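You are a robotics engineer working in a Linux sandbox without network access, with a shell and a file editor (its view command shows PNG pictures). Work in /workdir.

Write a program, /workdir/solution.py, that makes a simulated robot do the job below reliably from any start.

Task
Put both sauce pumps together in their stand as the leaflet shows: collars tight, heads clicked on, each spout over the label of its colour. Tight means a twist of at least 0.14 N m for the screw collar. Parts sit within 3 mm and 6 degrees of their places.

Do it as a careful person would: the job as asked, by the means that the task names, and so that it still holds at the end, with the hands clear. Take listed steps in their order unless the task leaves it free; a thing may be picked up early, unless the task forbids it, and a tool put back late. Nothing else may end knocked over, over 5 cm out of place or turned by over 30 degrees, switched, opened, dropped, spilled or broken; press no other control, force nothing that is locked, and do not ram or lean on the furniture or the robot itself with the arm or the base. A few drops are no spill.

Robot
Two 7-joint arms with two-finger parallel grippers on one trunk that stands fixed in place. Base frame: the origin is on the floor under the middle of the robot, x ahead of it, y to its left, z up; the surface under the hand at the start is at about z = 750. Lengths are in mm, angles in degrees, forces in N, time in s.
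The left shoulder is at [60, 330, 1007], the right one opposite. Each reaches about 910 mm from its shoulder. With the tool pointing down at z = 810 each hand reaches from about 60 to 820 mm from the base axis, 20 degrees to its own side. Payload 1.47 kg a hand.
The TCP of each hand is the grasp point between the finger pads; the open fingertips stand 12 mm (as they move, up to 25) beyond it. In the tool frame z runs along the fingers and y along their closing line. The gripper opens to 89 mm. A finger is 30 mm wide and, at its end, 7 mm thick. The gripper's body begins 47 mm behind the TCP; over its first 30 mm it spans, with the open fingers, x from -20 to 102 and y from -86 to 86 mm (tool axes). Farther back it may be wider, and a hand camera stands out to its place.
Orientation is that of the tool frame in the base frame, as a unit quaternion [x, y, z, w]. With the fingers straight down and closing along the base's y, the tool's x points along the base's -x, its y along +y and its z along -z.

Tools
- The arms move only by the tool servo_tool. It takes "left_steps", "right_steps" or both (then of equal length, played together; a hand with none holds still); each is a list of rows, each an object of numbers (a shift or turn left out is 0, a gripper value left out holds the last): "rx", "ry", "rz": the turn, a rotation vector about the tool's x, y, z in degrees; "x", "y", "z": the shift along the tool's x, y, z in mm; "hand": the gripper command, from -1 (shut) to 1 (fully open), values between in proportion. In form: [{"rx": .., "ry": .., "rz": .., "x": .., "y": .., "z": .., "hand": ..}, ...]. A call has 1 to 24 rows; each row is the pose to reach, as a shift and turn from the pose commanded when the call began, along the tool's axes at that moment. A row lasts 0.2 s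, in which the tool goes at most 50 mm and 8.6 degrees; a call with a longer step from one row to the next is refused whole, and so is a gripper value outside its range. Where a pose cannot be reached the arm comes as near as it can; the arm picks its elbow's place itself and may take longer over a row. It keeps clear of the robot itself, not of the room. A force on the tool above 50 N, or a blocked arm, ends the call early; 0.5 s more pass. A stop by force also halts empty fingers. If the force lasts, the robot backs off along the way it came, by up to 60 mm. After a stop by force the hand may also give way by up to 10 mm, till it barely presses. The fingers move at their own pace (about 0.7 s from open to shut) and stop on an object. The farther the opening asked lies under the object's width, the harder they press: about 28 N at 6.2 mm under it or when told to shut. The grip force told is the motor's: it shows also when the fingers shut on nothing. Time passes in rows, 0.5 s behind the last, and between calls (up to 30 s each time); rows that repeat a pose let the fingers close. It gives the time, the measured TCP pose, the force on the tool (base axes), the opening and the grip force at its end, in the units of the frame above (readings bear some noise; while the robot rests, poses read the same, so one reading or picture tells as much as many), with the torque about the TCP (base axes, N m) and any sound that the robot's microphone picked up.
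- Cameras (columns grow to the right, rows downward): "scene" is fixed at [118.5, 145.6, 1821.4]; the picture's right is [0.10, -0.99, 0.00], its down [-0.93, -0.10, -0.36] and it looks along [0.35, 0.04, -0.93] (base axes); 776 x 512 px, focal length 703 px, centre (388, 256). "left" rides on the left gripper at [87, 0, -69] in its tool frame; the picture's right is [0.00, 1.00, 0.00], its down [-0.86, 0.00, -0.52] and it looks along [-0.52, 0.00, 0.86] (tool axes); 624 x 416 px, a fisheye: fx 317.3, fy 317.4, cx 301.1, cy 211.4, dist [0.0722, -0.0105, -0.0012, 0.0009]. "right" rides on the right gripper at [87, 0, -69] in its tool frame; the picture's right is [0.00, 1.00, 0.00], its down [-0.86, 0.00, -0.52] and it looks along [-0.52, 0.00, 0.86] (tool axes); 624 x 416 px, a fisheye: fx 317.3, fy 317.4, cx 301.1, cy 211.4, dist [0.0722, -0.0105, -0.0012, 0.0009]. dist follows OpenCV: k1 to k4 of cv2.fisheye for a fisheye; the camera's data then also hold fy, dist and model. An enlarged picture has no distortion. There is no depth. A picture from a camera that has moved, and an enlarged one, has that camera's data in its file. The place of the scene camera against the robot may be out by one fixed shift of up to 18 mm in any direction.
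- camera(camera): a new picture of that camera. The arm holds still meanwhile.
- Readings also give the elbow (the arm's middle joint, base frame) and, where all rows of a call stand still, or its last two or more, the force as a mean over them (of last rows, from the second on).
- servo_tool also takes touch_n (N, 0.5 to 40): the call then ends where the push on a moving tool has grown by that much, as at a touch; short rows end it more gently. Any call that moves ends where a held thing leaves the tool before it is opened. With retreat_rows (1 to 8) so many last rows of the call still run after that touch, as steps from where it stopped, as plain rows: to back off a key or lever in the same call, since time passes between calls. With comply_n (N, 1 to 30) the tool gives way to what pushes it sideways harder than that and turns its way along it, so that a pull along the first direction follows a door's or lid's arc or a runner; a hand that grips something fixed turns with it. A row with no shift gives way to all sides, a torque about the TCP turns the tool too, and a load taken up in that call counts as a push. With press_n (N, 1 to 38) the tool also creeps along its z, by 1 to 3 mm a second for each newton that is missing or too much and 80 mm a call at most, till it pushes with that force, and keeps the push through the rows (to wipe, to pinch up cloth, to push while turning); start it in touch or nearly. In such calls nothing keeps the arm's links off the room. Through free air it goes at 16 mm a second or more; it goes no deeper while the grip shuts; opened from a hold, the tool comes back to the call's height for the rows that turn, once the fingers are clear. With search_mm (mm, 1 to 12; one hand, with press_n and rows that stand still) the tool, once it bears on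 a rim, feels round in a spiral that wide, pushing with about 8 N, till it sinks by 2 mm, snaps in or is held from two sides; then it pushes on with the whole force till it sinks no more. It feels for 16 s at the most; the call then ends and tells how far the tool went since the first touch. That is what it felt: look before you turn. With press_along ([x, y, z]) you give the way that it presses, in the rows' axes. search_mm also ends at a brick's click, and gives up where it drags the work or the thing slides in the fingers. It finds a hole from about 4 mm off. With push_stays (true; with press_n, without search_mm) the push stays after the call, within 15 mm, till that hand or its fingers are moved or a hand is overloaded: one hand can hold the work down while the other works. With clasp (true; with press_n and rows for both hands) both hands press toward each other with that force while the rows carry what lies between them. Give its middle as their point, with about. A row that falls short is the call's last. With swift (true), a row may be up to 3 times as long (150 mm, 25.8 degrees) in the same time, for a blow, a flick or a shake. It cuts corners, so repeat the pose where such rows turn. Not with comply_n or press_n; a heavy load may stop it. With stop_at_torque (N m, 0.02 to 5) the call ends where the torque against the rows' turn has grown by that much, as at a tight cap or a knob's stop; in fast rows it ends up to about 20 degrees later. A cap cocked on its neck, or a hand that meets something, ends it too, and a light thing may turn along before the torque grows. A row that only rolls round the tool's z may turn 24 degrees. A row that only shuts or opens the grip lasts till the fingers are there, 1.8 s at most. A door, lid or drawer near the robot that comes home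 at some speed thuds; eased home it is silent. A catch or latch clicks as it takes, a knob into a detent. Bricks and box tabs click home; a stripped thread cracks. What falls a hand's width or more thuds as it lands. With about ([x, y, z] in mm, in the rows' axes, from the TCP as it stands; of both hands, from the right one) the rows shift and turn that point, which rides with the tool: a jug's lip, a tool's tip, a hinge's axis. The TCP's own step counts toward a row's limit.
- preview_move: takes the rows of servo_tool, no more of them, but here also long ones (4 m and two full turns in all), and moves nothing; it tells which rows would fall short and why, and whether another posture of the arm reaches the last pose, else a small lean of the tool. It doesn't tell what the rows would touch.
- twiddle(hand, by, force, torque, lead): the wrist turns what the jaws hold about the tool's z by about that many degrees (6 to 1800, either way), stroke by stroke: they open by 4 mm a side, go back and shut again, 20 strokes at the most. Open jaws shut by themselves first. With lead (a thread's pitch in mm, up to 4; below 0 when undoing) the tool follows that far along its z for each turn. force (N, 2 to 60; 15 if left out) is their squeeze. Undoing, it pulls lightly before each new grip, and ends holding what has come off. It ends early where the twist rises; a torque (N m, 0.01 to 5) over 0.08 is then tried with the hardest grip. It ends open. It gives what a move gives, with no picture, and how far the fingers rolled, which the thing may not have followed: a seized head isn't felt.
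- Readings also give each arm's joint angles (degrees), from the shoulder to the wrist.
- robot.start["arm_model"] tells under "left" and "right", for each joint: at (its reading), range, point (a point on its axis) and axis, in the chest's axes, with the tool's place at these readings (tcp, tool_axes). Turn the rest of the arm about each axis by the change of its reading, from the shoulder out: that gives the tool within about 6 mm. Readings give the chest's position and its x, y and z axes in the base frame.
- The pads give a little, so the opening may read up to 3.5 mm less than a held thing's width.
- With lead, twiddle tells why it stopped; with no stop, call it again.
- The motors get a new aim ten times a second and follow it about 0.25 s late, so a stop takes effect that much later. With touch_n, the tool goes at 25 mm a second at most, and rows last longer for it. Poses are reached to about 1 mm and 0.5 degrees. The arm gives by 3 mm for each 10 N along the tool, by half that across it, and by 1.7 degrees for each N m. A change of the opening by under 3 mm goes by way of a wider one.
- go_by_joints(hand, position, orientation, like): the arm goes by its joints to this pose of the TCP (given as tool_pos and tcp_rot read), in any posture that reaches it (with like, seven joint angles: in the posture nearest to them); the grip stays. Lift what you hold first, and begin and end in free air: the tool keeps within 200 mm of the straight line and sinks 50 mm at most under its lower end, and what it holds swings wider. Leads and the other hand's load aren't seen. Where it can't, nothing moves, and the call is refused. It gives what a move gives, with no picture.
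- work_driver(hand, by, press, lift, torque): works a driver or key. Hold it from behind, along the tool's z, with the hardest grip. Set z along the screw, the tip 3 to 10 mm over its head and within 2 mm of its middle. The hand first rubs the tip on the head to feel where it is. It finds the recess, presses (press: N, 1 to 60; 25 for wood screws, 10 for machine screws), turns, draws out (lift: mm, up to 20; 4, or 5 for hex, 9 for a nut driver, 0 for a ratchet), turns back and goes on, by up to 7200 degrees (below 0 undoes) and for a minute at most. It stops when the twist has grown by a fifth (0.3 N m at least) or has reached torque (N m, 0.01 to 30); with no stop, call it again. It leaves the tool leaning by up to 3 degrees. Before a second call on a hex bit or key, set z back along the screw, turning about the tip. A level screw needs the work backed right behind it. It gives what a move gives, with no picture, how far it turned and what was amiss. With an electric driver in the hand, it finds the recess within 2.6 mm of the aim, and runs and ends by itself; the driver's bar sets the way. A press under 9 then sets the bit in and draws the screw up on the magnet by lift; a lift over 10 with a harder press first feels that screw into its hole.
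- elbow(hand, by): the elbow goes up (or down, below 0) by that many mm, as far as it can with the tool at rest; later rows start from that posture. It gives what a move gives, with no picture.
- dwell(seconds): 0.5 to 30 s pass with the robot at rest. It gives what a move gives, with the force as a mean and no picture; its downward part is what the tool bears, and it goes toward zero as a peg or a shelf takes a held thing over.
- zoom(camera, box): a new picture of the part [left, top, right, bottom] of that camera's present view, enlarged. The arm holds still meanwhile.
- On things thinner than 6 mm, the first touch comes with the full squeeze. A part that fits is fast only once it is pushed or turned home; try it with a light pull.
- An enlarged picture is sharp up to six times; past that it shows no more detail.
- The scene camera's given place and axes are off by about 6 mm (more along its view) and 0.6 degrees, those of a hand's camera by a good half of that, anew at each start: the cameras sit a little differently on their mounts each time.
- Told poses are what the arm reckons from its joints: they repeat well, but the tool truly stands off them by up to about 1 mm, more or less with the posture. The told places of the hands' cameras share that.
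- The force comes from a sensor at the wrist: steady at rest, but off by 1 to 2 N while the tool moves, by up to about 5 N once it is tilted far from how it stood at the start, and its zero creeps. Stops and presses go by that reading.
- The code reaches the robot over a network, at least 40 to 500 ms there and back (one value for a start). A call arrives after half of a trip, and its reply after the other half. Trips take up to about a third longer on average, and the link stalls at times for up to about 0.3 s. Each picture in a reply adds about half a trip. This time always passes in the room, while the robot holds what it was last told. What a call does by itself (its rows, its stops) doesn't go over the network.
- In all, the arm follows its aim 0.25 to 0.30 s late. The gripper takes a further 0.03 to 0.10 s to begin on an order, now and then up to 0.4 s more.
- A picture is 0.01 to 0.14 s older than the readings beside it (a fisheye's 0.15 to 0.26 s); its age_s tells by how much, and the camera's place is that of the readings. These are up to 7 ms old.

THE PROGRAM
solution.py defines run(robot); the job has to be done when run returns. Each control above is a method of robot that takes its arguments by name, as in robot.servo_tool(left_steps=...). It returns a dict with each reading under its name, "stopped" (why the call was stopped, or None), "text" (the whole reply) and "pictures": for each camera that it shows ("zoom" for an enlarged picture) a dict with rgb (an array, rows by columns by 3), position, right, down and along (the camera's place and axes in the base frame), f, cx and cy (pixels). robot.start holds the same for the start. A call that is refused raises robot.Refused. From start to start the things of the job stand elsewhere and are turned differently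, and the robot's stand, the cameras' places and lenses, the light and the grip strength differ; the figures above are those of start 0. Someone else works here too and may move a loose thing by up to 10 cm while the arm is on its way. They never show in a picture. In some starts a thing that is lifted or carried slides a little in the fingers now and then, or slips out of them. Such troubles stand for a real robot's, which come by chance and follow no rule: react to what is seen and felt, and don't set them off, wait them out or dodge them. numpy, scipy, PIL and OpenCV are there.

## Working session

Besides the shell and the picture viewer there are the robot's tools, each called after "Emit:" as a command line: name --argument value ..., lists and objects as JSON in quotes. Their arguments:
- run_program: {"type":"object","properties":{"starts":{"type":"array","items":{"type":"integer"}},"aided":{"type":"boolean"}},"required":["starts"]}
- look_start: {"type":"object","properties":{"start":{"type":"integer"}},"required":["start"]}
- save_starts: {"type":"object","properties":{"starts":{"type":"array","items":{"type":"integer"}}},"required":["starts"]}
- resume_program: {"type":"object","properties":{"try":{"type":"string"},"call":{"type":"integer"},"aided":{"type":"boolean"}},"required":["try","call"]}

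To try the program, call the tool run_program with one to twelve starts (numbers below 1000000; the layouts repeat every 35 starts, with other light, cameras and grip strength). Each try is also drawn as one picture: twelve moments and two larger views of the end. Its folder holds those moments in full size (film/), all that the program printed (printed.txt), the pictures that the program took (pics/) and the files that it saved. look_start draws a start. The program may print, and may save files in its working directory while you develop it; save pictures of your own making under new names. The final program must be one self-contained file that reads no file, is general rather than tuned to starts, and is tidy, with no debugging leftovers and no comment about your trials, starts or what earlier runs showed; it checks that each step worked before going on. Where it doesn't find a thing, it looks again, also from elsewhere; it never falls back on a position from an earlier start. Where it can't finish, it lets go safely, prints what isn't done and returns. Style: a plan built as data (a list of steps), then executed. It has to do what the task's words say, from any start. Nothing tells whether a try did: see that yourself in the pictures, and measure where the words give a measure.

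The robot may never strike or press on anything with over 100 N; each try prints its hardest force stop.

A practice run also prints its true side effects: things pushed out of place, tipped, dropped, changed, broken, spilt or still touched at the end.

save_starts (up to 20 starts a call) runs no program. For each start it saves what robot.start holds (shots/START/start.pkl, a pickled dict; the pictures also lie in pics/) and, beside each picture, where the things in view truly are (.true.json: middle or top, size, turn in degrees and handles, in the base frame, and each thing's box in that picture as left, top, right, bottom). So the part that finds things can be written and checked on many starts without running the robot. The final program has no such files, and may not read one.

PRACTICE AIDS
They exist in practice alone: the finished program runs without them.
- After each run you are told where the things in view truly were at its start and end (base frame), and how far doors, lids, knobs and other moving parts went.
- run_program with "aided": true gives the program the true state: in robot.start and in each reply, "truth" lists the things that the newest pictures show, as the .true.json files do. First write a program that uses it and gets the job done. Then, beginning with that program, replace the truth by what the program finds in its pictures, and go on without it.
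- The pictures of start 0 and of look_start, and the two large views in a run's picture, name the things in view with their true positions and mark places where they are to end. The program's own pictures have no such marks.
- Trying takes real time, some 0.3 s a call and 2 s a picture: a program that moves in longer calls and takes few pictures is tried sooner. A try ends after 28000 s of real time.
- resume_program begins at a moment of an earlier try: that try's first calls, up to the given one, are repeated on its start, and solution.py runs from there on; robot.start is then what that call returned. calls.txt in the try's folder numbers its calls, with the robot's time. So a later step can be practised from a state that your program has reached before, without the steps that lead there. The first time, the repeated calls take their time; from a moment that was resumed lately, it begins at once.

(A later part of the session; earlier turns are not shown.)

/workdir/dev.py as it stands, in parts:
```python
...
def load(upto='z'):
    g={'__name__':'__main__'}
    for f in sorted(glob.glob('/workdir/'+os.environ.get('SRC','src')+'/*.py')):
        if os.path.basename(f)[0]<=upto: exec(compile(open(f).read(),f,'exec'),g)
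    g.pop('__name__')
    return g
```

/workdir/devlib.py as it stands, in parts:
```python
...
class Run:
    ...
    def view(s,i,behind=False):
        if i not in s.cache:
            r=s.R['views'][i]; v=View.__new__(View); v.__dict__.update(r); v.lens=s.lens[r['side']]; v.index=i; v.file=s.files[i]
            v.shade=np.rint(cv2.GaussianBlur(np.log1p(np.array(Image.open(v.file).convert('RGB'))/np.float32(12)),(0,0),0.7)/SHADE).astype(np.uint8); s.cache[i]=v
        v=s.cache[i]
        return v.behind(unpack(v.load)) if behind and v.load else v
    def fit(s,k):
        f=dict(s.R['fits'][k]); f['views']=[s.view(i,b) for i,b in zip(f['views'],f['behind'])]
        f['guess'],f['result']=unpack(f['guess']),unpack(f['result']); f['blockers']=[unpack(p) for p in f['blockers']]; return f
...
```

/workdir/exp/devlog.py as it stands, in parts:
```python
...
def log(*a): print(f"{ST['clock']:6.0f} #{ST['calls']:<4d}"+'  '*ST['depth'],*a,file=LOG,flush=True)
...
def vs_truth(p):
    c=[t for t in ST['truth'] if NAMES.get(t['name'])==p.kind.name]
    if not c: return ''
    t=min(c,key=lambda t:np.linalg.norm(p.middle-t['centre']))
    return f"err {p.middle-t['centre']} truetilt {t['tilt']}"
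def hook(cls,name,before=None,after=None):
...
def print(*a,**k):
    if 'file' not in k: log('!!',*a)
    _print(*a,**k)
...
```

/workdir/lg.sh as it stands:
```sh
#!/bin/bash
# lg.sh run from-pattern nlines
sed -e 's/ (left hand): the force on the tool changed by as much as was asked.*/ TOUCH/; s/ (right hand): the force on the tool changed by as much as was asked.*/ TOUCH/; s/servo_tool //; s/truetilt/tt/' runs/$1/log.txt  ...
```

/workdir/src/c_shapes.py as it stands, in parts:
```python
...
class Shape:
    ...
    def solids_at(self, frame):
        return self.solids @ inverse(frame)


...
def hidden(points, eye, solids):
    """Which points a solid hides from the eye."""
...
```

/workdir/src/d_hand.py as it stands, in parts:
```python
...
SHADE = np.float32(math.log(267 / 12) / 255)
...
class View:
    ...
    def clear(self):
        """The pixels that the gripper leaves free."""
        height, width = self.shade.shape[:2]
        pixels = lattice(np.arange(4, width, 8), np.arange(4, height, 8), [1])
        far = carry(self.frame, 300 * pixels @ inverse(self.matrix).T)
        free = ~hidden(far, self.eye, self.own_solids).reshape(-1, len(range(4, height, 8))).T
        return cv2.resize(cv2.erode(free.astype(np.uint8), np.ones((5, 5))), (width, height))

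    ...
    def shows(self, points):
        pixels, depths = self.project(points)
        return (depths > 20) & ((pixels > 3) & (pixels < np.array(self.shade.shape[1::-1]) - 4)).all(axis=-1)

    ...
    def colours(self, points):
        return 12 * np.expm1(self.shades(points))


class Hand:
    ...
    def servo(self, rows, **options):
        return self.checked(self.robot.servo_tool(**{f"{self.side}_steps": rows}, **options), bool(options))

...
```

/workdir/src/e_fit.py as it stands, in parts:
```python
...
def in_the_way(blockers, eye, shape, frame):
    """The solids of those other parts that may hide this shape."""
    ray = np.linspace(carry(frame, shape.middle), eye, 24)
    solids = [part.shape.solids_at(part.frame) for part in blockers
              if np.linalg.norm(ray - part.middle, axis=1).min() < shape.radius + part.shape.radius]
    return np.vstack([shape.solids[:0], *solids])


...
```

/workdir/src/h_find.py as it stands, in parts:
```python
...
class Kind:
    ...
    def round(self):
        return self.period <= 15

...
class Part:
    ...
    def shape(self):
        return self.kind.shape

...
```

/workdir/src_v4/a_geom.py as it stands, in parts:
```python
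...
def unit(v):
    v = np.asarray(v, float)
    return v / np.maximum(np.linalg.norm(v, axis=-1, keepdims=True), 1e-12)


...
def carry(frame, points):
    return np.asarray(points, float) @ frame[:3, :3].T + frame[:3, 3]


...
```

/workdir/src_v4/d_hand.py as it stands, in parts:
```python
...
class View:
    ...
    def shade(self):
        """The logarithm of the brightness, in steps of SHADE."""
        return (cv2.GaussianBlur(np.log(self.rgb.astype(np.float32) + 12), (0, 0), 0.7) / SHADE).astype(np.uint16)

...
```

```bash
cd /workdir; sort -k2 -n mem.log | tail -2; ./lg.sh 020_start45 "==" 45; ./lg.sh 020_start47 "==" 35
```

```text
01:20:00 2677 1307 13.85
01:19:30 2678 1306 15.03
 0 #0 == find the stand and the parts
 52 #34 scene0 10 views: lid:2.8 gh:2.6 lid:2.5 bal:2.3 bar:2.2 col:2.2 spr:2.2 col:2.3(t15) plu:1.7 missing {'stand': 1, 'jar': 2, 'barrel': 1, 'ball': 1, 'spring': 1, 'plunger': 1, 'red head': 
 157 #69 fit0 v19 closer plunger b=1.39>0.00 at [526.6 57.1 784.6] tilt 0 err [1.6 1.1 0.6] tt 0
 170 #75 fit1 v21 closer plunger b=1.39>0.00 at [641. -74.4 792.6] tilt 0 err [1. 0.6 0.6] tt 0
 204 #85 fit2 v23 closer plunger b=1.49>0.00 at [526.4 57. 784.4] tilt 0 err [1.4 1. 0.4] tt 0
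 217 #91 fit3 v25 closer plunger b=1.37>0.06 at [641.2 -74.3 792.4] tilt 0 err [1.2 0.7 0.4] tt 0
 231 #97 fit4 v27 closer jar b=0.97>1.25 at [769.7 256.8 747.1] tilt 146 err [ -31.3 -333.2 -51.9] tt 7
 252 #104 fit5 v29 closer jar b=0.58>1.37 at [ 801.1 -373.3 789.6] tilt 153 err [ 0.1 -963.3 -9.4] tt 7
 252 #104 scene1 18 views: gh:2.6 rh:2.5 lid:2.5 lid:2.5 bal:2.3 col:2.1 bar:2.1 bar:2.1 bal:2.1 col:2.2(t16) spr:1.8 spr:1.8 missing {'jar': 2, 'plunger': 2}
 328 #138 fit6 v40 closer plunger b=1.40>0.00 at [526.7 57.4 784.8] tilt 0 err [1.7 1.4 0.8] tt 0
 341 #144 fit7 v42 closer plunger b=1.39>0.06 at [641.1 -74.2 792.8] tilt 0 err [1.1 0.8 0.8] tt 0
 361 #150 fit8 v44 closer plunger b=1.49>0.00 at [526.6 57.2 784.5] tilt 0 err [1.6 1.2 0.5] tt 0
 374 #156 fit9 v46 closer jar b=1.08>0.70 at [762.3 239.5 777.3] tilt 91 err [ -38.7 -350.5 -21.7] tt 7
 394 #163 fit10 v48 closer jar b=0.84>0.24 at [ 755.6 -184.3 776.8] tilt 88 err [ -45.4 -774.3 -22.2] tt 7
 405 #169 fit11 v50 closer plunger b=0.57>2.26 at [640.5 -75.9 789.4] tilt 0 err [ 0.5 -0.9 -2.6] tt 0
 418 #175 fit12 v52 closer plunger b=0.56>0.87 at [ 686.8 -210.3 782.2] tilt 25 err [ 46.8 -135.3 -9.8] tt 0
 418 #175 scene2 27 views: gh:2.6 rh:2.6 lid:2.5 lid:2.4 bal:2.0 col:2.1 bar:2.1 bar:1.9 bal:2.1 col:2.2(t15) spr:1.7 spr:1.9 plu:2.3 missing {'jar': 2, 'plunger': 1}
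 418 #175 == fit the jar of the red pump
 418 #175 !! While trying to fit the jar of the red pump: no jar is in sight that can be taken.
 529 #234 fit13 v69 closer jar b=0.99>1.36 at [ 801.9 -374.3 787.8] tilt 152 err [ 0.9 -964.3 -11.2] tt 7
 562 #241 fit14 v71 closer jar b=0.91>0.85 at [733.5 145.3 778.5] tilt 85 err [ -67.5 -444.7 -20.5] tt 7
 583 #247 fit15 v73 closer jar b=0.96>0.57 at [721.9 228.1 842.3] tilt 2 err [ -79.1 -361.9 43.3] tt 7
 598 #253 fit16 v75 closer jar b=0.74>1.08 at [746.7 234.5 796.7] tilt 55 err [ -54.3 -355.5 -2.3] tt 7
 643 #259 fit17 v77 closer jar b=0.59>0.69 at [754. 234.7 810.6] tilt 131 err [ -47. -355.3 11.6] tt 7
 643 #259 scene3 15 views: gh:2.5 rh:2.6 lid:2.3 lid:2.6 bal:2.0 col:2.3 bar:2.3 bar:1.7 bal:2.2 col:1.9(t15) spr:1.6 spr:1.8 plu:1.1 missing {'jar': 2, 'plunger': 1}
 724 #297 fit18 v89 closer plunger b=0.62>0.53 at [584.6 345.3 756.8] tilt 90 err [ 59.6 289.3 -27.2] tt 0
 758 #304 fit19 v91 closer jar b=1.15>1.35 at [ 823.4 -365.1 783. ] tilt 111 err [ 22.4 -955.1 -16. ] tt 7
 790 #311 fit20 v93 closer jar b=0.89>1.48 at [727.7 146.7 797.6] tilt 52 err [ -73.3 -443.3 -1.4] tt 7
 815 #317 fit21 v95 closer jar b=0.75>0.57 at [734.9 148.3 800.9] tilt 124 err [ -66.1 -441.7 1.9] tt 7
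 830 #323 fit22 v97 closer jar b=0.67>0.77 at [706.9 163.4 846.4] tilt 166 err [ -5.1 -435.6 47.4] tt 5
 849 #329 fit23 v99 closer plunger b=0.60>1.51 at [817.3 212.6 784.2] tilt 70 err [292.3 156.6 0.2] tt 0
 865 #335 fit24 v101 closer plunger b=0.57>0.93 at [808.9 192.9 796.2] tilt 90 err [283.9 136.9 12.2] tt 0
 909 #341 fit25 v103 closer jar b=0.97>1.30 at [762.4 236.7 776.2] tilt 94 err [ -38.6 -353.3 -22.8] tt 7
 931 #347 fit26 v105 closer jar b=0.62>0.45 at [777.1 381.8 785.3] tilt 104 err [ -23.9 -208.2 -13.7] tt 7
 931 #347 scene4 25 views: gh:2.5 rh:2.6 lid:2.3 lid:2.6 bal:2.1 col:2.3 bar:2.3 bar:1.7 bal:2.2 col:1.9(t15) spr:1.7 spr:1.8 plu:1.1 missing {'jar': 2, 'plunger': 1}
 931 #347 !! While trying to fit the jar of the red pump: no jar is in sight that can be taken.
 1045 #409 fit27 v123 closer plunger b=0.59>0.92 at [ 686.5 -210. 781.7] tilt 26 err [ 46.5 -135. -10.3] tt 0
 1061 #416 fit28 v125 closer plunger b=0.56>0.53 at [594.8 345.5 757. ] tilt 90 err [ 69.8 289.5 -27. ] tt 0
 1091 #423 fit29 v127 closer jar b=1.01>1.07 at [ 860.5 -337.8 791.4] tilt 140 err [ 59.5 -927.8 -7.6] tt 7
 1118 #430 fit30 v129 closer jar b=0.68>0.18 at [773.1 391.8 776.4] tilt 87 err [ -27.9 -198.2 -22.6] tt 7
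 1140 #436 fit31 v131 closer jar b=0.79>0.87 at [716.2 249.1 832.2] tilt 156 err [ 4.2 -349.9 33.2] tt 5
 1163 #442 fit32 v133 closer jar b=0.72>0.73 at [704.8 155.4 839.5] tilt 174 err [ -7.2 -443.6 40.5] tt 5
 1180 #448 fit33 v135 closer plunger b=0.58>1.20 at [818.3 223.5 783.9] tilt 58 err [293.3 167.5 -0.1] tt 0
 1216 #454 fit34 v137 closer jar b=0.93>1.27 at [759.6 234.1 779.3] tilt 90 err [ -41.4 -355.9 -19.7] tt 7
 1230 #460 fit35 v139 closer jar b=0.80>0.00 at [931.4 108.1 820.8] tilt 117 err [ 130.4 -481.9 21.8] tt 7
 1230 #460 scene5 16 views: gh:2.6 rh:2.5 lid:2.3 lid:2.6 bal:1.8 col:2.2 bar:2.3 bar:1.6 bal:1.9 col:1.7(t15) spr:1.6 spr:1.6 plu:1.4 missing {'jar': 2, 'plunger': 1}
 0 #0 == find the stand and the parts
 57 #34 scene0 10 views: rh:2.6 lid:2.3 lid:2.3 col:2.1 bal:2.1 bar:2.0 plu:1.9 bal:1.9 gh:1.8 plu:1.8 bar:1.8 col:1.9(t15) jar:1.9(t9) spr:1.6 missing {'stand': 1, 'jar': 1, 'spring': 1}
 175 #70 fit0 v20 closer jar b=1.20>1.22 at [ 724.9 -509.5 779.4] tilt 95 err [ -34.1 -949.5 -14.6] tt 0
 218 #76 fit1 v22 closer jar b=0.98>1.47 at [ 733.1 -411.9 775.6] tilt 91 err [ -25.9 -851.9 -18.4] tt 0
 253 #82 fit2 v24 closer jar b=0.94>0.12 at [ 711.4 -414.4 797.3] tilt 177 err [ -47.6 -854.4 3.3] tt 0
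 253 #82 scene1 19 views: rh:2.5 gh:2.5 lid:2.3 bal:2.2 bal:2.2 lid:2.1 bar:2.0 bar:2.0 plu:1.9 spr:1.9 plu:1.8 col:1.8 col:2.0(t16) spr:1.8 jar:1.2(t95) missing {'jar': 1}
 323 #120 fit3 v36 closer jar b=0.66>1.24 at [ 724.9 -507.3 777.8] tilt 95 err [ -34.1 -947.3 -16.2] tt 0
 358 #128 fit4 v38 closer jar b=1.99>0.20 at [758.5 440. 794.2] tilt 0 err [-0.5 0. 0.2] tt 0
 377 #136 fit5 v40 closer jar b=1.12>1.26 at [ 722.7 -534.2 776.3] tilt 96 err [ -36.3 -974.2 -17.7] tt 0
 377 #136 scene2 29 views: rh:2.5 gh:2.5 lid:2.3 bal:2.2 bal:2.3 lid:2.1 bar:2.0 bar:2.0 plu:1.9 spr:2.0 plu:1.8 col:1.9 col:1.9(t16) spr:1.8 missing {'jar': 2}
 377 #136 == fit the jar of the red pump
 377 #136 !! While trying to fit the jar of the red pump: no jar is in sight that can be taken.
 475 #177 fit6 v52 closer jar b=0.78>0.07 at [ 761.3 -227. 798.5] tilt 94 err [ 2.3 -667. 4.5] tt 0
 488 #184 fit7 v54 closer jar b=0.57>1.01 at [798.7 225.5 806.1] tilt 113 err [ 39.7 -214.5 12.1] tt 0
 522 #190 fit8 v56 closer jar b=0.69>0.07 at [608.7 103.3 829.9] tilt 93 err [-150.3 -336.7 35.9] tt 0
 555 #197 fit9 v58 closer jar b=0.71>0.05 at [ 526.7 -222. 811.7] tilt 79 err [-232.3 -662. 17.7] tt 0
 565 #203 fit10 v60 closer jar b=0.62>1.03 at [ 678.4 -237. 813.4] tilt 175 err [ -80.6 -677. 19.4] tt 0
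 565 #203 scene3 10 views: rh:2.6 gh:2.5 lid:2.4 bal:2.3 bal:1.9 lid:2.1 bar:2.3 bar:2.5 plu:1.8 spr:2.1 plu:1.7 col:1.9 col:1.9(t17) spr:1.6 missing {'jar': 2}
 661 #249 fit11 v74 closer jar b=1.99>0.19 at [758.4 439.9 794.4] tilt 0 err [-0.6 -0.1 0.4] tt 0
 681 #256 fit12 v76 closer jar b=0.58>0.15 at [ 859.9 -423.4 800.7] tilt 13 err [ 100.9 -863.4 6.7] tt 0
 702 #266 fit13 v78 closer jar b=1.60>0.76 at [757.6 441. 793.5] tilt 89 err [-1.4 1. -0.5] tt 0
 722 #273 fit14 v80 closer jar b=0.85>1.27 at [ 721.9 -535.5 781.8] tilt 96 err [ -37.1 -975.5 -12.2] tt 0
 760 #280 fit15 v82 closer jar b=0.64>0.05 at [611.1 102.7 843.1] tilt 94 err [-147.9 -337.3 49.1] tt 0
 770 #286 fit16 v84 closer jar b=0.58>0.18 at [640.8 142.1 849.7] tilt 0 err [-118.2 -297.9 55.7] tt 0
 817 #293 fit17 v86 closer jar b=1.14>0.00 at [ 834.6 -489.7 813.6] tilt 79 err [ 75.6 -929.7 19.6] tt 0
 832 #299 fit18 v88 closer jar b=1.12>0.01 at [ 838.4 -459.6 816.6] tilt 79 err [ 79.4 -899.6 22.6] tt 0
 832 #299 scene4 22 views: rh:2.6 gh:2.5 lid:2.4 bal:2.3 bal:2.0 lid:2.1 bar:2.1 bar:2.5 plu:1.8 spr:2.1 plu:1.9 col:1.9 col:1.9(t16) spr:1.6 missing {'jar': 2}
 832 #299 !! While trying to fit the jar of the red pump: no jar is in sight that can be taken.
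 922 #349 fit19 v104 closer jar b=0.74>0.12 at [ 711.5 -414.1 796.8] tilt 1 err [ -47.5 -854.1 2.8] tt 0
 930 #355 fit20 v106 closer jar b=0.56>1.13 at [805.2 116.3 793.6] tilt 3 err [ 46.2 -323.7 -0.4] tt 0
 966 #361 fit21 v108 closer jar b=1.48>1.63 at [ 735.5 -412.7 766.3] tilt 105 err [ -23.5 -852.7 -27.7] tt 0
 998 #367 fit22 v110 closer jar b=1.14>1.54 at [ 737.1 -385.7 791.5] tilt 163 err [ -21.9 -825.7 -2.5] tt 0
 1038 #373 fit23 v112 closer jar b=0.87>1.12 at [616. 80.8 847.7] tilt 172 err [-143. -359.2 53.7] tt 0
 1066 #380 fit24 v114 closer jar b=0.74>0.18 at [612.1 104.6 830.3] tilt 85 err [-146.9 -335.4 36.3] tt 0
 1108 #387 fit25 v116 closer jar b=1.29>1.10 at [ 733.2 -415.9 778.1] tilt 90 err [ -25.8 -855.9 -15.9] tt 0
 1139 #394 fit26 v118 closer jar b=1.23>0.16 at [835.7 256.2 809. ] tilt 100 err [ 76.7 -183.8 15. ] tt 0
```

```bash
cd /workdir; export OMP_NUM_THREADS=1 OPENBLAS_NUM_THREADS=1; cat showfit.py; sed -n 95,140p src/e_fit.py; python3 showfit.py 020_start45 0 1 11; cp v/a.png v/b.png;  python3 showfit.py 020_start47 4 1 13
```

```text
from devlib import *
ims=[]
for a in sys.argv[1:]:
    if 'start' in a: R=Run(a); continue
    if a[0]=='v': ims.append(overlay(R.view(int(a[1:])),[],f'{R.name} {a}',size=440)); continue
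    f=R.fit(int(a)); r=f['result']
    ims.append(overlay(f['views'][-1],[(r.shape,r.frame,(0,255,0))],f'{R.name} fit{a} {r.kind.name} {r.belief:.2f}',crop=1.5,size=440))
sheet(ims)
            normal = levers.T @ (levers * weights.sum(axis=1, keepdims=True)) + np.diag(slack ** -2.0)
            move = np.linalg.solve(normal, levers.T @ (weights * self.offset).sum(axis=1) - so_far / slack ** 2)
        return move


FAINT = 0.07
SCATTER = np.random.default_rng(0).normal(size=(900, 6)) * np.linspace(0, 1, 900)[:, None] ** 0.3


def fit(shape, guess, views, slack, blockers=(), reach=6.0, anchor=None):
    """The pose near the guess that the pictures show.

    `slack` is how far the guess may be out along and about the anchor's axes.
    """
    anchor = shift(*carry(guess, shape.middle)) if anchor is None else anchor
    slack, total, frame = np.asarray(slack, float), np.zeros(6), guess
    for span, widths in ((reach, (0.2, 0.17, 0.14, 0.12, 0.1)), (reach / 2, (0.3, 0.25, 0.2, 0.15, 0.12, 0.1)),
                         (2.0, (0.25, 0.2, 0.17, 0.15))):
        profiles = Profiles(shape, frame, views, blockers, span)
        levers = profiles.levers(anchor @ shift(*total[:3]))
        move = profiles.best_guess(levers, slack) if frame is guess else np.zeros(6)
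        total = total + profiles.settle(levers, move, total, slack, span * np.array(widths))
        frame = anchor @ nudge(total) @ inverse(anchor) @ guess
    return frame


COLOURS = {
    "red": lambda r, g, b: r > 1.6 * np.maximum(g, b),
    "green": lambda r, g, b: g > 1.3 * np.maximum(r, b),
    "blue": lambda r, g, b: (b > 1.35 * r) & (b > 1.1 * g),
    "white": lambda r, g, b: (g > 90) & (np.abs(r - b) < 0.16 * g),
    "black": lambda r, g, b: (g < 115) & (np.abs(r - g) < 0.25 * g + 5),
    "steel": lambda r, g, b: np.abs(r - g) < 0.25 * g + 5,
}


def colour_share(shape, frame, views, blockers=()):
    """The share of the shape's spots that show their colour."""
    right = []
    for view, (colour, spots) in itertools.product(views, shape.spots.items()):
        spots = carry(frame, spots)
        solids = np.vstack([view.own_solids, shape.solids_at(frame), in_the_way(blockers, view.eye, shape, frame)])
        spots = spots[view.shows(spots) & ~hidden(spots + 0.3 * unit(view.eye - spots), view.eye, solids)]
        if len(spots):
            right.extend(COLOURS[colour](*view.colours(spots).T))
    return np.mean(right) if right else 0.5
```

View /workdir/v/b.png

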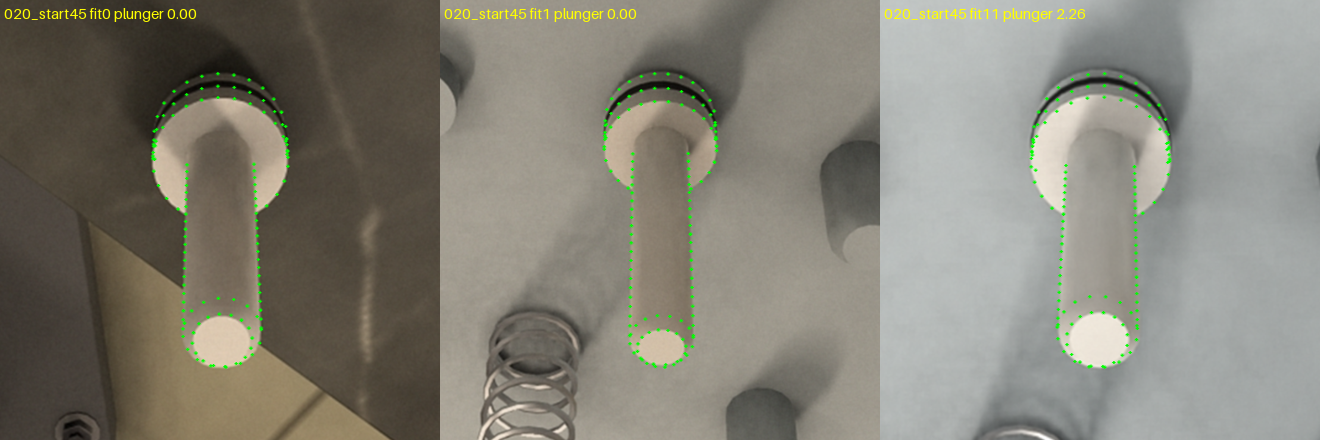

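View /workdir/v/a.png

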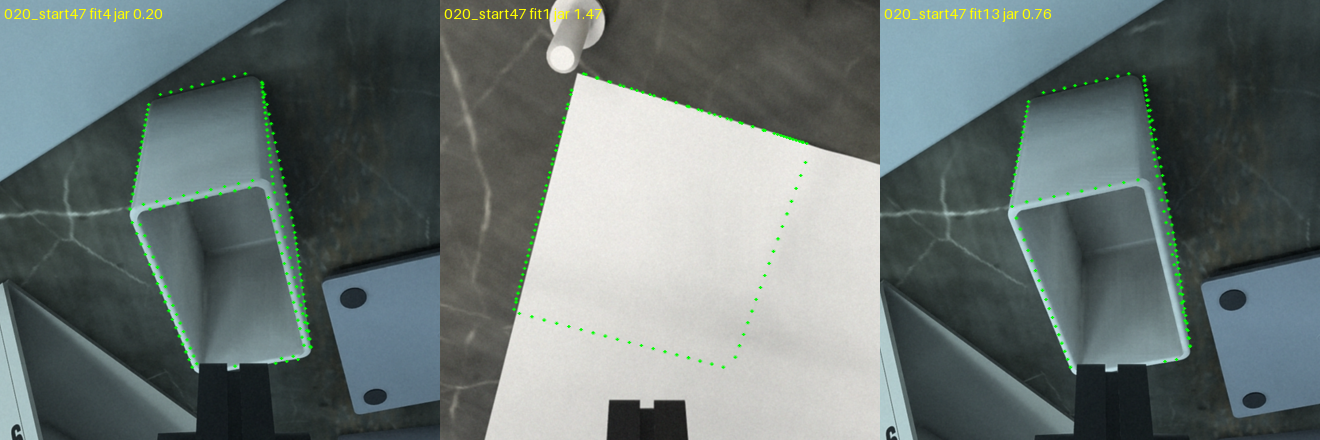

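```bash
cd /workdir; export OMP_NUM_THREADS=1 OPENBLAS_NUM_THREADS=1; cat src/f_calib.py; grep -n "paint" src/c_shapes.py; cat > t_col.py <<'E'
from devlib import *
out={}
for name in sorted(os.listdir('runs')):
    if not name.startswith(('017','019','020')): continue
    R=Run(name); V=R.R['views']
    for side in('left','right'):
        wide=[i for i,v in enumerate(V) if v['side']==side and v.get('wide')][:10]
        if not wide: continue
        s=[]
        for i in wide[:5]:
            v=R.view(i); s.append(v.shade[::6,::6][v.clear[::6,::6]>0])
        s=np.vstack(s)*SHADE
        spots={}
        for k,f in enumerate(R.R['fits']):
            if f['result'][2]<1.3 and not(f['slack'] is None and f['guess'][2]>1.3): continue
            i=f['views'][-1]
            if V[i]['side']!=side: continue
            ff=R.fit(k); view=ff['views'][-1]; r=ff['result']
            for colour,sp in r.shape.spots.items():
                sp=carry(r.frame,sp)
                solids=np.vstack([view.own_solids,r.shape.solids_at(r.frame),in_the_way(ff['blockers'],view.eye,r.shape,r.frame)])
                sp=sp[view.shows(sp)&~hidden(sp+0.3*unit(view.eye-sp),view.eye,solids)]
                if len(sp): spots.setdefault((colour,r.kind.name),[]).append(view.colours(sp))
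            R.cache.clear()
        out[name,side]=dict(s=12*np.expm1(s[::7]),spots=spots,start=R.R['lens'][side]['rgb'][::3,::3])
    print(name,flush=True)
pickle.dump(out,open('v/col.pkl','wb'))
E
time python3 t_col.py >/dev/null
```

```text
# ---------------------------------------------------------------- the cameras' true places

class Grain:
    """The fine pattern of the table's top in a view, and where it is clear of other things."""

    SPAN = 400

    def __init__(self, view):
        self.corner, size = np.rint(view.eye[:2]).astype(int) - self.SPAN, (2 * self.SPAN,) * 2
        self.to_ray = inverse(view.matrix) @ view.plane_map((0, 0))
        grey = view.flatten(12 * np.expm1(SHADE * view.shade[..., 1]), self.corner, size)
        xs, ys = np.meshgrid(*(np.arange(-self.SPAN, self.SPAN),) * 2)
        usable = (view.flatten(view.clear, self.corner, size) > 0) & (np.hypot(xs, ys) < self.SPAN - 20)
        smooth = cv2.GaussianBlur(grey, (0, 0), 4)
        usable &= np.abs(smooth - np.percentile(smooth[usable], 30)) < 35
        self.pattern = ((cv2.GaussianBlur(grey, (0, 0), 1.0) - smooth) / (smooth + 10)).astype(np.float16)
        usable = np.argwhere(cv2.erode(usable.astype(np.uint8), np.ones((49, 49))).T) + self.corner
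        self.spots = set(map(tuple, usable[(usable % 20 == 0).all(axis=1)]))

    def patch(self, spot, half):
        x, y = spot - self.corner
        return self.pattern[y - half:y + half + 1, x - half:x + half + 1].astype(np.float32)


def match_patch(first, second, spot, search):
    """How far the pattern round a spot lies shifted in another view, or None."""
    likeness = cv2.matchTemplate(second.patch(spot, 20 + search), first.patch(spot, 20), cv2.TM_CCOEFF_NORMED)
    _, best, _, (a, b) = cv2.minMaxLoc(likeness)
    if best < 0.6 or min(a, b) < 1 or max(a, b) >= 2 * search:
        return None
    r = likeness[b - 1:b + 2, a - 1:a + 2]
    twist = (r[0, 0] + r[2, 2] - r[0, 2] - r[2, 0]) / 4
    curvature = np.array([[r[1, 0] + r[1, 2] - 2 * best, twist], [twist, r[0, 1] + r[2, 1] - 2 * best]])
    if np.linalg.eigvalsh(curvature).max() > -0.02:
        return None
    return [a - search, b - search] - np.linalg.solve(curvature, [(r[1, 2] - r[1, 0]) / 2, (r[2, 1] - r[0, 1]) / 2])


def matching_rays(views, search):
    """Pairs of views, and in each the ray to the same spot of the table."""
    pairs, rays = [], []
    for (i, first), (j, second) in itertools.combinations(enumerate(map(Grain, views)), 2):
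        for spot in first.spots & second.spots:
            found = match_patch(first, second, spot, search)
            if found is not None:
                pairs.append((i, j))
                rays.append((first.to_ray @ (*spot, 1), second.to_ray @ (*(spot + found), 1)))
    return np.array(pairs), np.array(rays)


def calibrate(views):
    """Find how the views' cameras sit on their mounts, from spots of the table that two views show."""
    lenses = list({view.lens: None for view in views})
    which = np.array([lenses.index(view.lens) for view in views])
    told = np.array([view.told for view in views])

    def misses(offsets, pairs, rays):
        frames = (told @ np.array([nudge(six) for six in offsets.reshape(-1, 6)])[which])[pairs]
        ways, eyes = np.einsum("nkij,nkj->nki", frames[..., :3, :3], rays), frames[..., :3, 3]
        spots = eyes[..., :2] + ways[..., :2] * (TABLE - eyes[..., 2:]) / ways[..., 2:]
        return np.concatenate([(spots[:, 0] - spots[:, 1]).ravel(), offsets * np.tile([0.1] * 3 + [1] * 3, len(lenses))])

    for search in (16, 4):
        pairs, rays = matching_rays(views, search)
        if len(pairs) < 30:
            return
        found = optimize.least_squares(misses, np.zeros(6 * len(lenses)), loss="soft_l1", f_scale=0.4, args=(pairs, rays))
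        for number, (lens, six) in enumerate(zip(lenses, found.x.reshape(-1, 6))):
            lens.offset, lens.known = nudge(six), (which[pairs] == number).any(axis=1).sum() >= 80
69:    def paint(self, colour, *places):
128:        shape.outline(xs, (-60, -50), 48).paint(colour, lattice(np.linspace(*xs, 9)[1:-1], [-55], [48]))
142:    return shape.paint("white", lattice((-26, 26), (-30, 0, 30), (50, 78)), lattice((-12, 12), (-46, 46), (50, 78)),
151:    return shape.paint("black", lattice((-20, 0, 20), (-40, -30, 30, 40), (0, 14)),
158:    return shape.paint("steel", sleeve(13.4, 15, 35, 55, 75), lattice((-15, 15), (-15, 15), [92]))
164:    return shape.paint("blue", sleeve(6.2, 3.5, 10.5), sleeve(3.2, 0.7, 13.3))
173:    return shape.curve(coil, np.gradient(coil, axis=0), 0.63).paint("steel", coil[::3])
179:    return shape.paint("white", sleeve(5, 25, 40, 55), sleeve(7.8, 12), sleeve(2, 68))
185:    return shape.paint("black", sleeve(9, 16), sleeve(15, 0, 16), sleeve(18.7, 8))
191:    return shape.paint(colour, sleeve(10, 0, 24), sleeve(14, 9), lattice((24, 34, 44), [0], (12, 20)),
real	1m45.889s
user	1m32.415s
sys	0m9.703s
```

```bash
cd /workdir; cat > t_col2.py <<'E'
import pickle,numpy as np
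np.set_printoptions(precision=2,suppress=True,linewidth=220)
D=pickle.load(open('v/col.pkl','rb'))
def ch(c): l=np.log(c+4); return np.stack([l[...,0]-l[...,1],l[...,2]-l[...,1]],-1)
for (n,s),d in D.items():
    S=d['s']; dark=S[(S[:,1]>np.percentile(S[:,1],15))&(S[:,1]<np.percentile(S[:,1],45))]
    m=np.median(dark,axis=0); med=np.median(ch(S),axis=0)
    row=f"{n[2:]:10s}{s[0]} marble {m.round()} {np.median(ch(dark),axis=0)} all {med} p95 {np.percentile(S[:,1],95):.0f}"
    for key in (('white','jar'),('white','plunger'),('black','lid'),('steel','barrel')):
        if key in d['spots']:
            c=np.vstack(d['spots'][key]); row+=f" {key[1][:3]} {np.percentile(c[:,1],20):.0f}-{np.percentile(c[:,1],80):.0f} {np.median(ch(c),axis=0)}"
    print(row)
E
python3 t_col2.py
```

```text
7_start3  l marble [70. 74. 73.] [-0.04 -0.01] all [-0.05  0.01] p95 192 jar 136-210 [-0.03  0.01] plu 130-192 [-0.04  0.01] lid 46-76 [-0.06  0.07] bar 49-136 [-0.06  0.06]
7_start3  r marble [83. 84. 81.] [-0.01 -0.04] all [-0.01 -0.04] p95 242 plu 142-195 [ 0.   -0.01] bar 137-255 [-0.03  0.03]
7_start4  l marble [58. 56. 52.] [ 0.03 -0.1 ] all [ 0.03 -0.06] p95 156 jar 103-178 [ 0.03 -0.05] plu 86-185 [ 0.04 -0.06] lid 38-59 [ 0.01 -0.01] bar 37-110 [ 0.03 -0.04]
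7_start4  r marble [62. 58. 51.] [ 0.07 -0.14] all [ 0.07 -0.14] p95 185 plu 58-167 [ 0.06 -0.09] bar 82-90 [ 0.04 -0.05]
7_start5  l marble [64. 62. 55.] [ 0.03 -0.1 ] all [ 0.03 -0.07] p95 165 jar 108-178 [ 0.04 -0.06] plu 93-160 [ 0.04 -0.08] lid 35-57 [ 0.01 -0.01] bar 49-131 [ 0.   -0.03]
7_start5  r marble [54. 52. 45.] [ 0.04 -0.13] all [ 0.05 -0.13] p95 148 plu 49-142 [ 0.04 -0.08] lid 43-62 [ 0.03 -0.03] bar 50-119 [ 0.03 -0.03]
9_start10 l marble [66. 64. 58.] [ 0.   -0.08] all [ 0.   -0.08] p95 173 jar 128-195 [ 0.   -0.05] plu 92-178 [ 0.   -0.05] lid 39-63 [-0.01  0.  ] bar 104-187 [-0.01 -0.01]
9_start10 r marble [62. 62. 56.] [ 0.  -0.1] all [ 0.01 -0.12] p95 176 lid 43-75 [-0.01  0.  ] bar 56-190 [-0.01 -0.01]
9_start14 l marble [71. 70. 69.] [ 0.   -0.01] all [0.   0.01] p95 195 jar 98-208 [0.01 0.01] bar 57-130 [-0.03  0.05]
9_start14 r marble [73. 76. 76.] [-0.04 -0.01] all [-0.04 -0.01] p95 208
9_start18 l marble [64. 63. 59.] [ 0.01 -0.05] all [ 0.01 -0.03] p95 180 jar 113-162 [ 0.03 -0.03] lid 32-52 [0.   0.03] bar 32-156 [0.01 0.  ]
9_start18 r marble [65. 62. 58.] [ 0.04 -0.08] all [ 0.04 -0.07] p95 205 plu 89-182 [ 0.05 -0.05] lid 40-71 [0.03 0.01] bar 44-132 [0.03 0.  ]
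9_start20 l marble [76. 77. 76.] [-0.01 -0.01] all [-0.01  0.  ] p95 227 jar 126-205 [-0.01  0.01] plu 106-192 [-0.01  0.01] lid 47-68 [-0.03  0.07] bar 62-152 [-0.03  0.04]
9_start20 r marble [63. 65. 65.] [-0.03 -0.05] all [-0.03 -0.09] p95 165
9_start21 l marble [64. 62. 55.] [ 0.03 -0.11] all [ 0.03 -0.09] p95 176 jar 106-180 [ 0.03 -0.06] plu 98-180 [ 0.04 -0.08] lid 49-77 [ 0.03 -0.03] bar 50-160 [ 0.01 -0.04]
9_start21 r marble [75. 77. 70.] [-0.03 -0.09] all [-0.01 -0.09] p95 222 plu 142-213 [-0.03 -0.04]
9_start9  l marble [62. 63. 61.] [-0.03 -0.03] all [-0.04  0.  ] p95 171 jar 114-182 [-0.02 -0.01] plu 114-180 [-0.01 -0.01] lid 38-62 [-0.04  0.04] bar 50-142 [-0.05  0.03]
9_start9  r marble [73. 80. 78.] [-0.08 -0.03] all [-0.07 -0.01] p95 230 plu 125-193 [-0.06  0.01] lid 56-89 [-0.1   0.07] bar 73-173 [-0.09  0.05]
0_start36 l marble [66. 67. 62.] [-0.01 -0.07] all [-0.01 -0.04] p95 171 jar 121-190 [ 0.   -0.04] plu 89-192 [ 0.   -0.04] lid 35-53 [-0.03  0.01] bar 109-213 [-0.03  0.  ]
0_start36 r marble [83. 82. 73.] [ 0.01 -0.11] all [ 0.01 -0.09] p95 227 plu 135-216 [ 0.01 -0.05] lid 50-76 [-0.01  0.  ] bar 61-165 [ 0.01 -0.04]
0_start37 l marble [63. 62. 61.] [ 0.   -0.03] all [ 0.   -0.01] p95 176 jar 111-178 [0. 0.] plu 83-180 [ 0.   -0.01] lid 38-60 [-0.01  0.04] bar 42-139 [-0.03  0.03]
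0_start37 r marble [86. 81. 76.] [ 0.05 -0.07] all [ 0.06 -0.07] p95 219 plu 80-210 [ 0.06 -0.03] bar 59-156 [0.05 0.  ]
0_start41 l marble [69. 72. 68.] [-0.04 -0.04] all [-0.05 -0.01] p95 197 jar 121-190 [-0.04 -0.01] plu 106-183 [-0.04 -0.01] lid 42-70 [-0.06  0.04] bar 43-137 [-0.06  0.01]
0_start41 r marble [71. 70. 66.] [ 0.   -0.05] all [ 0.   -0.05] p95 192 plu 108-130 [ 0.   -0.01] bar 112-217 [-0.01  0.03]
0_start42 l marble [67. 69. 65.] [-0.03 -0.04] all [-0.03 -0.01] p95 183 jar 115-190 [-0.01 -0.01] plu 109-185 [-0.01 -0.01] lid 40-67 [-0.03  0.04] bar 51-178 [-0.03  0.  ]
0_start42 r marble [72. 72. 68.] [ 0.   -0.07] all [ 0.   -0.07] p95 210 plu 112-202 [ 0.01 -0.03] lid 55-79 [-0.01  0.03] bar 47-178 [0. 0.]
0_start43 l marble [61. 56. 50.] [ 0.07 -0.11] all [ 0.07 -0.09] p95 150 jar 103-162 [ 0.08 -0.07] plu 94-152 [ 0.08 -0.08] lid 38-63 [ 0.07 -0.03] bar 37-121 [ 0.06 -0.04]
0_start43 r marble [62. 63. 59.] [-0.01 -0.07] all [ 0.   -0.08] p95 176 plu 95-183 [ 0.   -0.03] bar 104-179 [-0.03  0.01]
0_start45 l marble [61. 54. 45.] [ 0.1  -0.15] all [ 0.09 -0.16] p95 158 jar 94-120 [ 0.07 -0.08] plu 114-192 [ 0.09 -0.13]
0_start45 r marble [72. 69. 62.] [ 0.03 -0.11] all [ 0.04 -0.13] p95 192 jar 120-236 [ 0.04 -0.06] plu 143-222 [ 0.04 -0.05]
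0_start46 l marble [70. 72. 68.] [-0.03 -0.05] all [-0.04 -0.03] p95 195 jar 130-192 [-0.03 -0.03] plu 102-176 [-0.03 -0.03] lid 41-61 [-0.06  0.03] bar 51-150 [-0.04  0.  ]
0_start46 r marble [68. 72. 69.] [-0.05 -0.05] all [-0.05 -0.04] p95 224
0_start47 l marble [56. 66. 67.] [-0.17  0.01] all [-0.17  0.04] p95 180 jar 101-195 [-0.15  0.04]
0_start47 r marble [70. 69. 65.] [ 0.   -0.07] all [ 0.   -0.08] p95 195 jar 102-252 [ 0.   -0.04]
0_start49 l marble [69. 68. 64.] [ 0.   -0.05] all [ 0.   -0.03] p95 190 jar 112-200 [ 0.01 -0.03] lid 38-69 [-0.01  0.03] bar 54-130 [-0.03  0.  ]
0_start49 r marble [63. 64. 60.] [-0.01 -0.08] all [-0.01 -0.08] p95 178 plu 128-219 [ 0.   -0.03]
0_start53 l marble [75. 72. 66.] [ 0.04 -0.08] all [ 0.04 -0.05] p95 197 jar 118-176 [ 0.05 -0.05] plu 99-185 [ 0.05 -0.05] lid 37-58 [0.03 0.01] bar 40-185 [ 0.03 -0.01]
0_start53 r marble [61. 59. 53.] [ 0.03 -0.12] all [ 0.03 -0.11] p95 197 plu 102-178 [ 0.03 -0.08] lid 45-65 [ 0.01 -0.03] bar 42-121 [ 0.   -0.04]
0_start59 l marble [66. 70. 68.] [-0.07 -0.03] all [-0.07 -0.03] p95 192 jar 126-222 [-0.06  0.  ]
0_start59 r marble [71. 70. 65.] [ 0.01 -0.08] all [ 0.03 -0.09] p95 185
0_start66 l marble [67. 69. 68.] [-0.04 -0.01] all [-0.04  0.  ] p95 187 jar 123-190 [-0.03  0.01] plu 112-185 [-0.03  0.  ] lid 42-75 [-0.05  0.07] bar 56-170 [-0.04  0.04]
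0_start66 r marble [66. 65. 59.] [ 0.01 -0.09] all [ 0.01 -0.11] p95 185 plu 106-201 [ 0.01 -0.05] bar 97-252 [ 0.   -0.01]
```

```bash
cd /workdir; grep -n "shades(\|colours(" src/*.py | cut -c1-170; grep -B14 -A3 "!!" runs/020_start37/log.txt | grep -v '\] gap [0-9.]* \[\]$' | sed -e 's/servo_tool //; s/truetilt/tt/' | cut -c1-190 | tr -s ' ' | head -120
```

```text
src/d_hand.py:101:    def shades(self, points):
src/d_hand.py:107:    def colours(self, points):
src/d_hand.py:108:        return 12 * np.expm1(self.shades(points))
src/e_fit.py:46:            shade = view.shades(grid)
src/e_fit.py:139:            right.extend(COLOURS[colour](*view.colours(spots).T))
src/k_skills.py:398:                wall, rim = np.log(np.median(view.colours(rings), axis=1) + 5)
 379 #155 let_go foot [660.6 249.9 839.2]
 384 #159 fit23 v38 lid b=3.30 d=[ 0.1 -0.2 -0.3] r=[0.1 0. 0.1] tilt 0.0 err [-1.3 -0.2 -0.7] tt 0
 384 #159 install lid red misfit [-0.5 -0.9 -0.9 0. 0. -0.3]
 384 #159 == fit the lid of the green pump
 384 #159 pick lid [597.3 540.6 767. ] t1 cost 2.3 left tilt 1 yaw 15 tip [-0. 28. 6.] w54.0
 391 #165 fit24 v39 lid b=2.97 d=[-0.5 -0.3 -0.4] r=[ 0.3 -0. -0. ] tilt 0.7 err [-1.2 -0.7 -0.4] tt 0
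 397 #168 fit25 v40 lid b=2.84 d=[-0.1 0.2 -0.4] r=[ 0.4 0.4 -0. ] tilt 0.3 err [-1.3 -0.5 -0.8] tt 0
 406 #172 weigh [ 0.1 0.5 -0.3] 0.6 gap 53.9
 407 #173 gap 53.9 sq 27.7
 407 #173 insert lid green [650.7 158.3 840. ]
 414 #177 fit26 v41 held lid b=2.62 d=[ 0.5 -0.3 0.3] r=[-0. -0.1 -0.1] tilt 0.3 err [-0.8 0. -1.1] tt 0
 414 #177 fit27 v41 jar b=0.88 d=[0.5 0.6 0. ] r=[-0. -0. 0.1] tilt 0.2 err [1.2 0. 0. ] tt 0
 414 #177 !! While trying to fit the lid of the green pump: the jar is not where it was thought to be.
 414 #177 set_down [596.7 540.5 756.9] tilt 0
 422 #181 fit28 v42 held lid b=2.76 d=[-0.5 0.4 0. ] r=[0. 0.1 0.5] tilt 0.2 err [-1. -1. -1.] tt 0
 427 #183 . [570. 533.8 784.7] F [ 0.1 -0.1 0.6] gap 53.9 ['stopped in row 9 : TOUCH']
 427 #183 let_go foot [597.2 540.9 757. ]
 430 #185 look_round [654.3 204.9 774. ]
 457 #202 scene2 5 views: bal:2.6 gh:2.6 rh:2.5 bal:2.4 spr:1.8 col:1.9(t16) bar:2.2 plu:1.6(t92) bar:2.2(t87) lid:1.0 col:2.3 plu:2.0 spr:2.6 missing {}
 457 #202 pick lid [597.2 540.9 766.3] t0 cost 2.3 left tilt 0 yaw 15 tip [-0. 28. 6.] w54.0
 467 #207 fit29 v48 lid b=3.08 d=[-0. -0.2 0. ] r=[-0.1 -0. -0.4] tilt 0.4 err [-0.9 -0.3 -0.7] tt 0
 473 #210 fit30 v49 lid b=2.82 d=[ 0.2 -0. -0.1] r=[ 0. 0.1 -0. ] tilt 0.4 err [-0.7 -0.3 -0.8] tt 0
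 481 #214 weigh [ 0.1 -0.2 -1.2] 1.2 gap 53.9
 483 #215 gap 53.9 sq 27.6
 483 #215 insert lid green [651.1 157.9 840. ]
 485 #216 . [570.1 534.1 911.8] F [0.2 0.2 0.1] gap 0.0 ['stopped in row 4 : the held thing left the tool']
 485 #216 !! While trying to fit the lid of the green pump: the lid slipped out of the fingers.
 488 #218 look_round [570.1 534.1 911.8]
 527 #240 fit31 v56 closer lid b=2.32>2.51 at [568.1 522.9 767.9] tilt 1 err [-0.9 -0.1 0.9] tt 0
 527 #240 scene3 5 views: bal:2.6 gh:2.6 rh:2.5 bal:2.4 spr:1.8 col:1.9(t16) bar:2.2 plu:1.6(t92) bar:2.2(t87) col:2.3 plu:2.0 spr:2.6 lid:2.5 missing {}
 527 #240 pick lid [568.1 522.9 767.9] t1 cost 0.7 left tilt 1 yaw 27 tip [-0. -0. 6.] w54.0
 533 #244 fit32 v57 lid b=3.08 d=[-0.2 -0.4 -0.7] r=[-0.2 0.1 0.1] tilt 0.5 err [-1.1 -0.4 0.2] tt 0
 539 #247 fit33 v58 lid b=3.00 d=[-0.2 -0.1 -0.7] r=[-0.3 0.4 -0. ] tilt 0.0 err [-1.2 -0.6 -0.5] tt 0
 547 #251 weigh [ 0.1 0.2 -0.3] 0.4 gap 53.9
 549 #252 gap 53.9 sq 28.3
 549 #252 insert lid green [651.1 157.9 840. ]
 551 #253 . [567.9 522.7 912.4] F [ 0.3 0.1 -0.1] gap 0.0 ['stopped in row 4 : the held thing left the tool']
 551 #253 !! While trying to fit the lid of the green pump: the lid slipped out of the fingers.
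 554 #255 look_round [567.9 522.7 912.4]
 593 #277 fit34 v65 closer lid b=2.55>2.71 at [582.8 495.7 767.7] tilt 0 err [-1.2 -0.3 0.7] tt 0
 593 #277 scene4 5 views: bal:2.6 gh:2.6 rh:2.5 bal:2.4 spr:1.8 col:1.9(t16) bar:2.2 plu:1.6(t92) bar:2.2(t87) col:2.3 plu:2.0 spr:2.6 lid:2.7 missing {}
--
 1099 #549 . [662.2 251.3 915. ] F [0.2 0.5 0.2] gap 10.1 ['stopped in row 16 : TOUCH']
 1099 #549 let_go foot [661.8 250.6 837.6]
 1103 #553 fit98 v113 plunger b=2.23 d=[-0.2 0.4 0.2] r=[-0.4 0.1 -0. ] tilt 0.4 err [-0.5 0.3 0.2] tt 1
 1103 #553 install plunger red misfit [ 0.4 0.3 0.2 0. 0.4 -0. ]
 1103 #553 == fit the plunger of the green pump
 1103 #553 pick plunger [ 654.7 -283. 758.8] t92 cost 8.5 right tilt 47 yaw 90 tip [ 4.9 0. 49.4] w10.0
 1118 #559 fit99 v114 plunger b=2.13 d=[ 0.2 -1.9 -0.5] r=[ 1. -0. 0.8] tilt 93.3 err [-0.1 -0.9 0.3] tt 95
 1126 #562 fit100 v115 plunger b=2.19 d=[-0. 0.1 -0. ] r=[1.2 0. 0.1] tilt 94.5 err [-0.2 -0.8 0.3] tt 95
 1133 #566 weigh [-0.6 -0.1 0. ] 0.6 gap 10.1
 1135 #567 gap 10.1 sq 27.9
 1135 #567 insert plunger green [651.2 159.2 836.8]
 1142 #569 . [ 655.6 89.1 1000. ] F [-0.4 2.1 -0.3] gap 0.0 ['heard: thud', 'stopped in row 20 : the held thing left the tool']
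 1142 #569 !! While trying to fit the plunger of the green pump: the plunger slipped out of the fingers.
 1142 #569 look_round [ 655.6 89.1 1000. ]
 1200 #601 fit101 v122 closer plunger b=1.82>2.24 at [620.7 62.1 758.8] tilt 95 err [-0.3 0.1 0.8] tt 95
 1200 #601 scene5 5 views: gh:2.6 rh:2.5 col:1.9(t16) col:2.1 plu:2.2(t95) missing {}
--
 1236 #620 fit104 v125 held plunger b=1.45 d=[-0.6 -0.1 0. ] r=[ 0.1 0. -0.7] tilt 92.0 err [-0.2 0.3 0.4] tt 92
 1241 #622 . [513.6 73.3 781.6] F [0.9 0.4 0.1] gap 19.9 ['stopped in row 8 : TOUCH']
 1241 #622 let_go foot [513.4 79.9 761. ]
 1246 #626 fit105 v126 plunger b=2.05 d=[-1.1 0.3 -0.5] r=[ 0.9 -0. 1.2] tilt 93.0 err [-0.8 1.2 1.3] tt 95
 1246 #626 pick plunger [512.2 46.2 759.3] t93 cost 7.0 right tilt 48 yaw 91 tip [ 4.9 0. 49.4] w10.0
 1262 #633 fit106 v127 plunger b=2.26 d=[ 0.4 -1.7 -0.6] r=[0.9 0. 0.1] tilt 93.9 err [-0.4 -0.4 0.8] tt 95
 1269 #636 fit107 v128 plunger b=2.21 d=[-0. -0.1 0.3] r=[0.9 0. 0. ] tilt 94.8 err [-0.4 -0.6 1. ] tt 95
 1277 #640 weigh [0. 0.1 0.2] 0.2 gap 10.1
 1278 #641 gap 10.1 sq 28.1
 1278 #641 insert plunger green [650.9 158. 836.8]
 1284 #643 . [566.4 65.7 999.5] F [ 0.7 0.2 -0.2] gap 0.0 ['heard: thud', 'stopped in row 13 : the held thing left the tool']
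 1284 #643 !! While trying to fit the plunger of the green pump: the plunger slipped out of the fingers.
 1284 #643 look_round [566.4 65.7 999.5]
 1330 #667 fit108 v135 closer plunger b=1.26>2.22 at [584.3 22.4 763.4] tilt 104 err [-0.7 0.4 0.4] tt 104
 1330 #667 scene6 5 views: gh:2.6 rh:2.5 col:2.1 col:1.7(t15) plu:2.2(t104) missing {}
--
 1910 #881 fit160 v171 held green head b=3.12 d=[-0.3 0.1 -0.3] r=[0. 0.1 0.2] tilt 0.3 
 1915 #883 . [483.1 68. 785.7] F [-0.1 0.5 0. ] gap 31.5 ['stopped in row 9 : TOUCH']
 1915 #883 let_go foot [483. 68.2 750. ]
 1919 #887 fit161 v172 green head b=3.37 d=[-0.2 -0.4 0.2] r=[-0.2 0. -0.2] tilt 0.2 
 1919 #887 pick green head [482.9 90.9 762.7] t0 cost 0.3 left tilt 0 yaw -105 tip [ 0. 0. 11.] w32.9
 1932 #894 fit162 v173 green head b=3.19 d=[-0.1 -0.1 0.2] r=[-0.1 0.1 0. ] tilt 0.2 
 1938 #897 fit163 v174 green head b=3.04 d=[-0.1 -0. 0.2] r=[0.2 0.1 0.1] tilt 0.1 
 1946 #901 weigh [ 0. 0. -0.5] 0.5 gap 31.5
 1947 #902 gap 31.5 sq 28.5
 1947 #902 insert head green [650.6 159.2 893.9]
 1952 #904 . [603.9 123.1 990.1] F [ 0.4 -0.1 0.2] gap 0.0 ['heard: thud', 'stopped in row 11 : the held thing left the tool']
 1952 #904 !! While trying to fit the head of the green pump: the green head slipped out of the fingers.
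 1952 #904 look_round [603.9 123.1 990.1]
 2007 #937 fit164 v181 closer green head b=0.86>1.15 at [654.7 37.5 755.5] tilt 13 
 2032 #947 fit165 v183 closer green head b=0.59>0.89 at [695.9 23.9 766. ] tilt 17 
 2061 #957 fit166 v185 closer green head b=2.41>3.06 at [653.9 39. 763.6] tilt 180 
 2061 #957 scene7 5 views: gh:3.1(t180) missing {}
 2061 #957 !! While trying to fit the head of the green pump: no green head is in sight that can be taken.
 2162 #1016 scene8 18 views: gh:2.2(t179) missing {}
 2162 #1016 !! While trying to fit the head of the green pump: no green head is in sight that can be taken.
 2254 #1071 scene9 18 views: gh:2.2(t179) missing {}
 2254 #1071 !! While trying to fit the head of the green pump: no green head is in sight that can be taken.
 2351 #1126 scene10 18 views: gh:2.3(t179) missing {}
 2351 #1126 !! While trying to fit the head of the green pump: no green head is in sight that can be taken.
 2363 #1128 !! Not done: fit the head of the green pump; see that the red spout is over its label; see that the green spout is over its label
```

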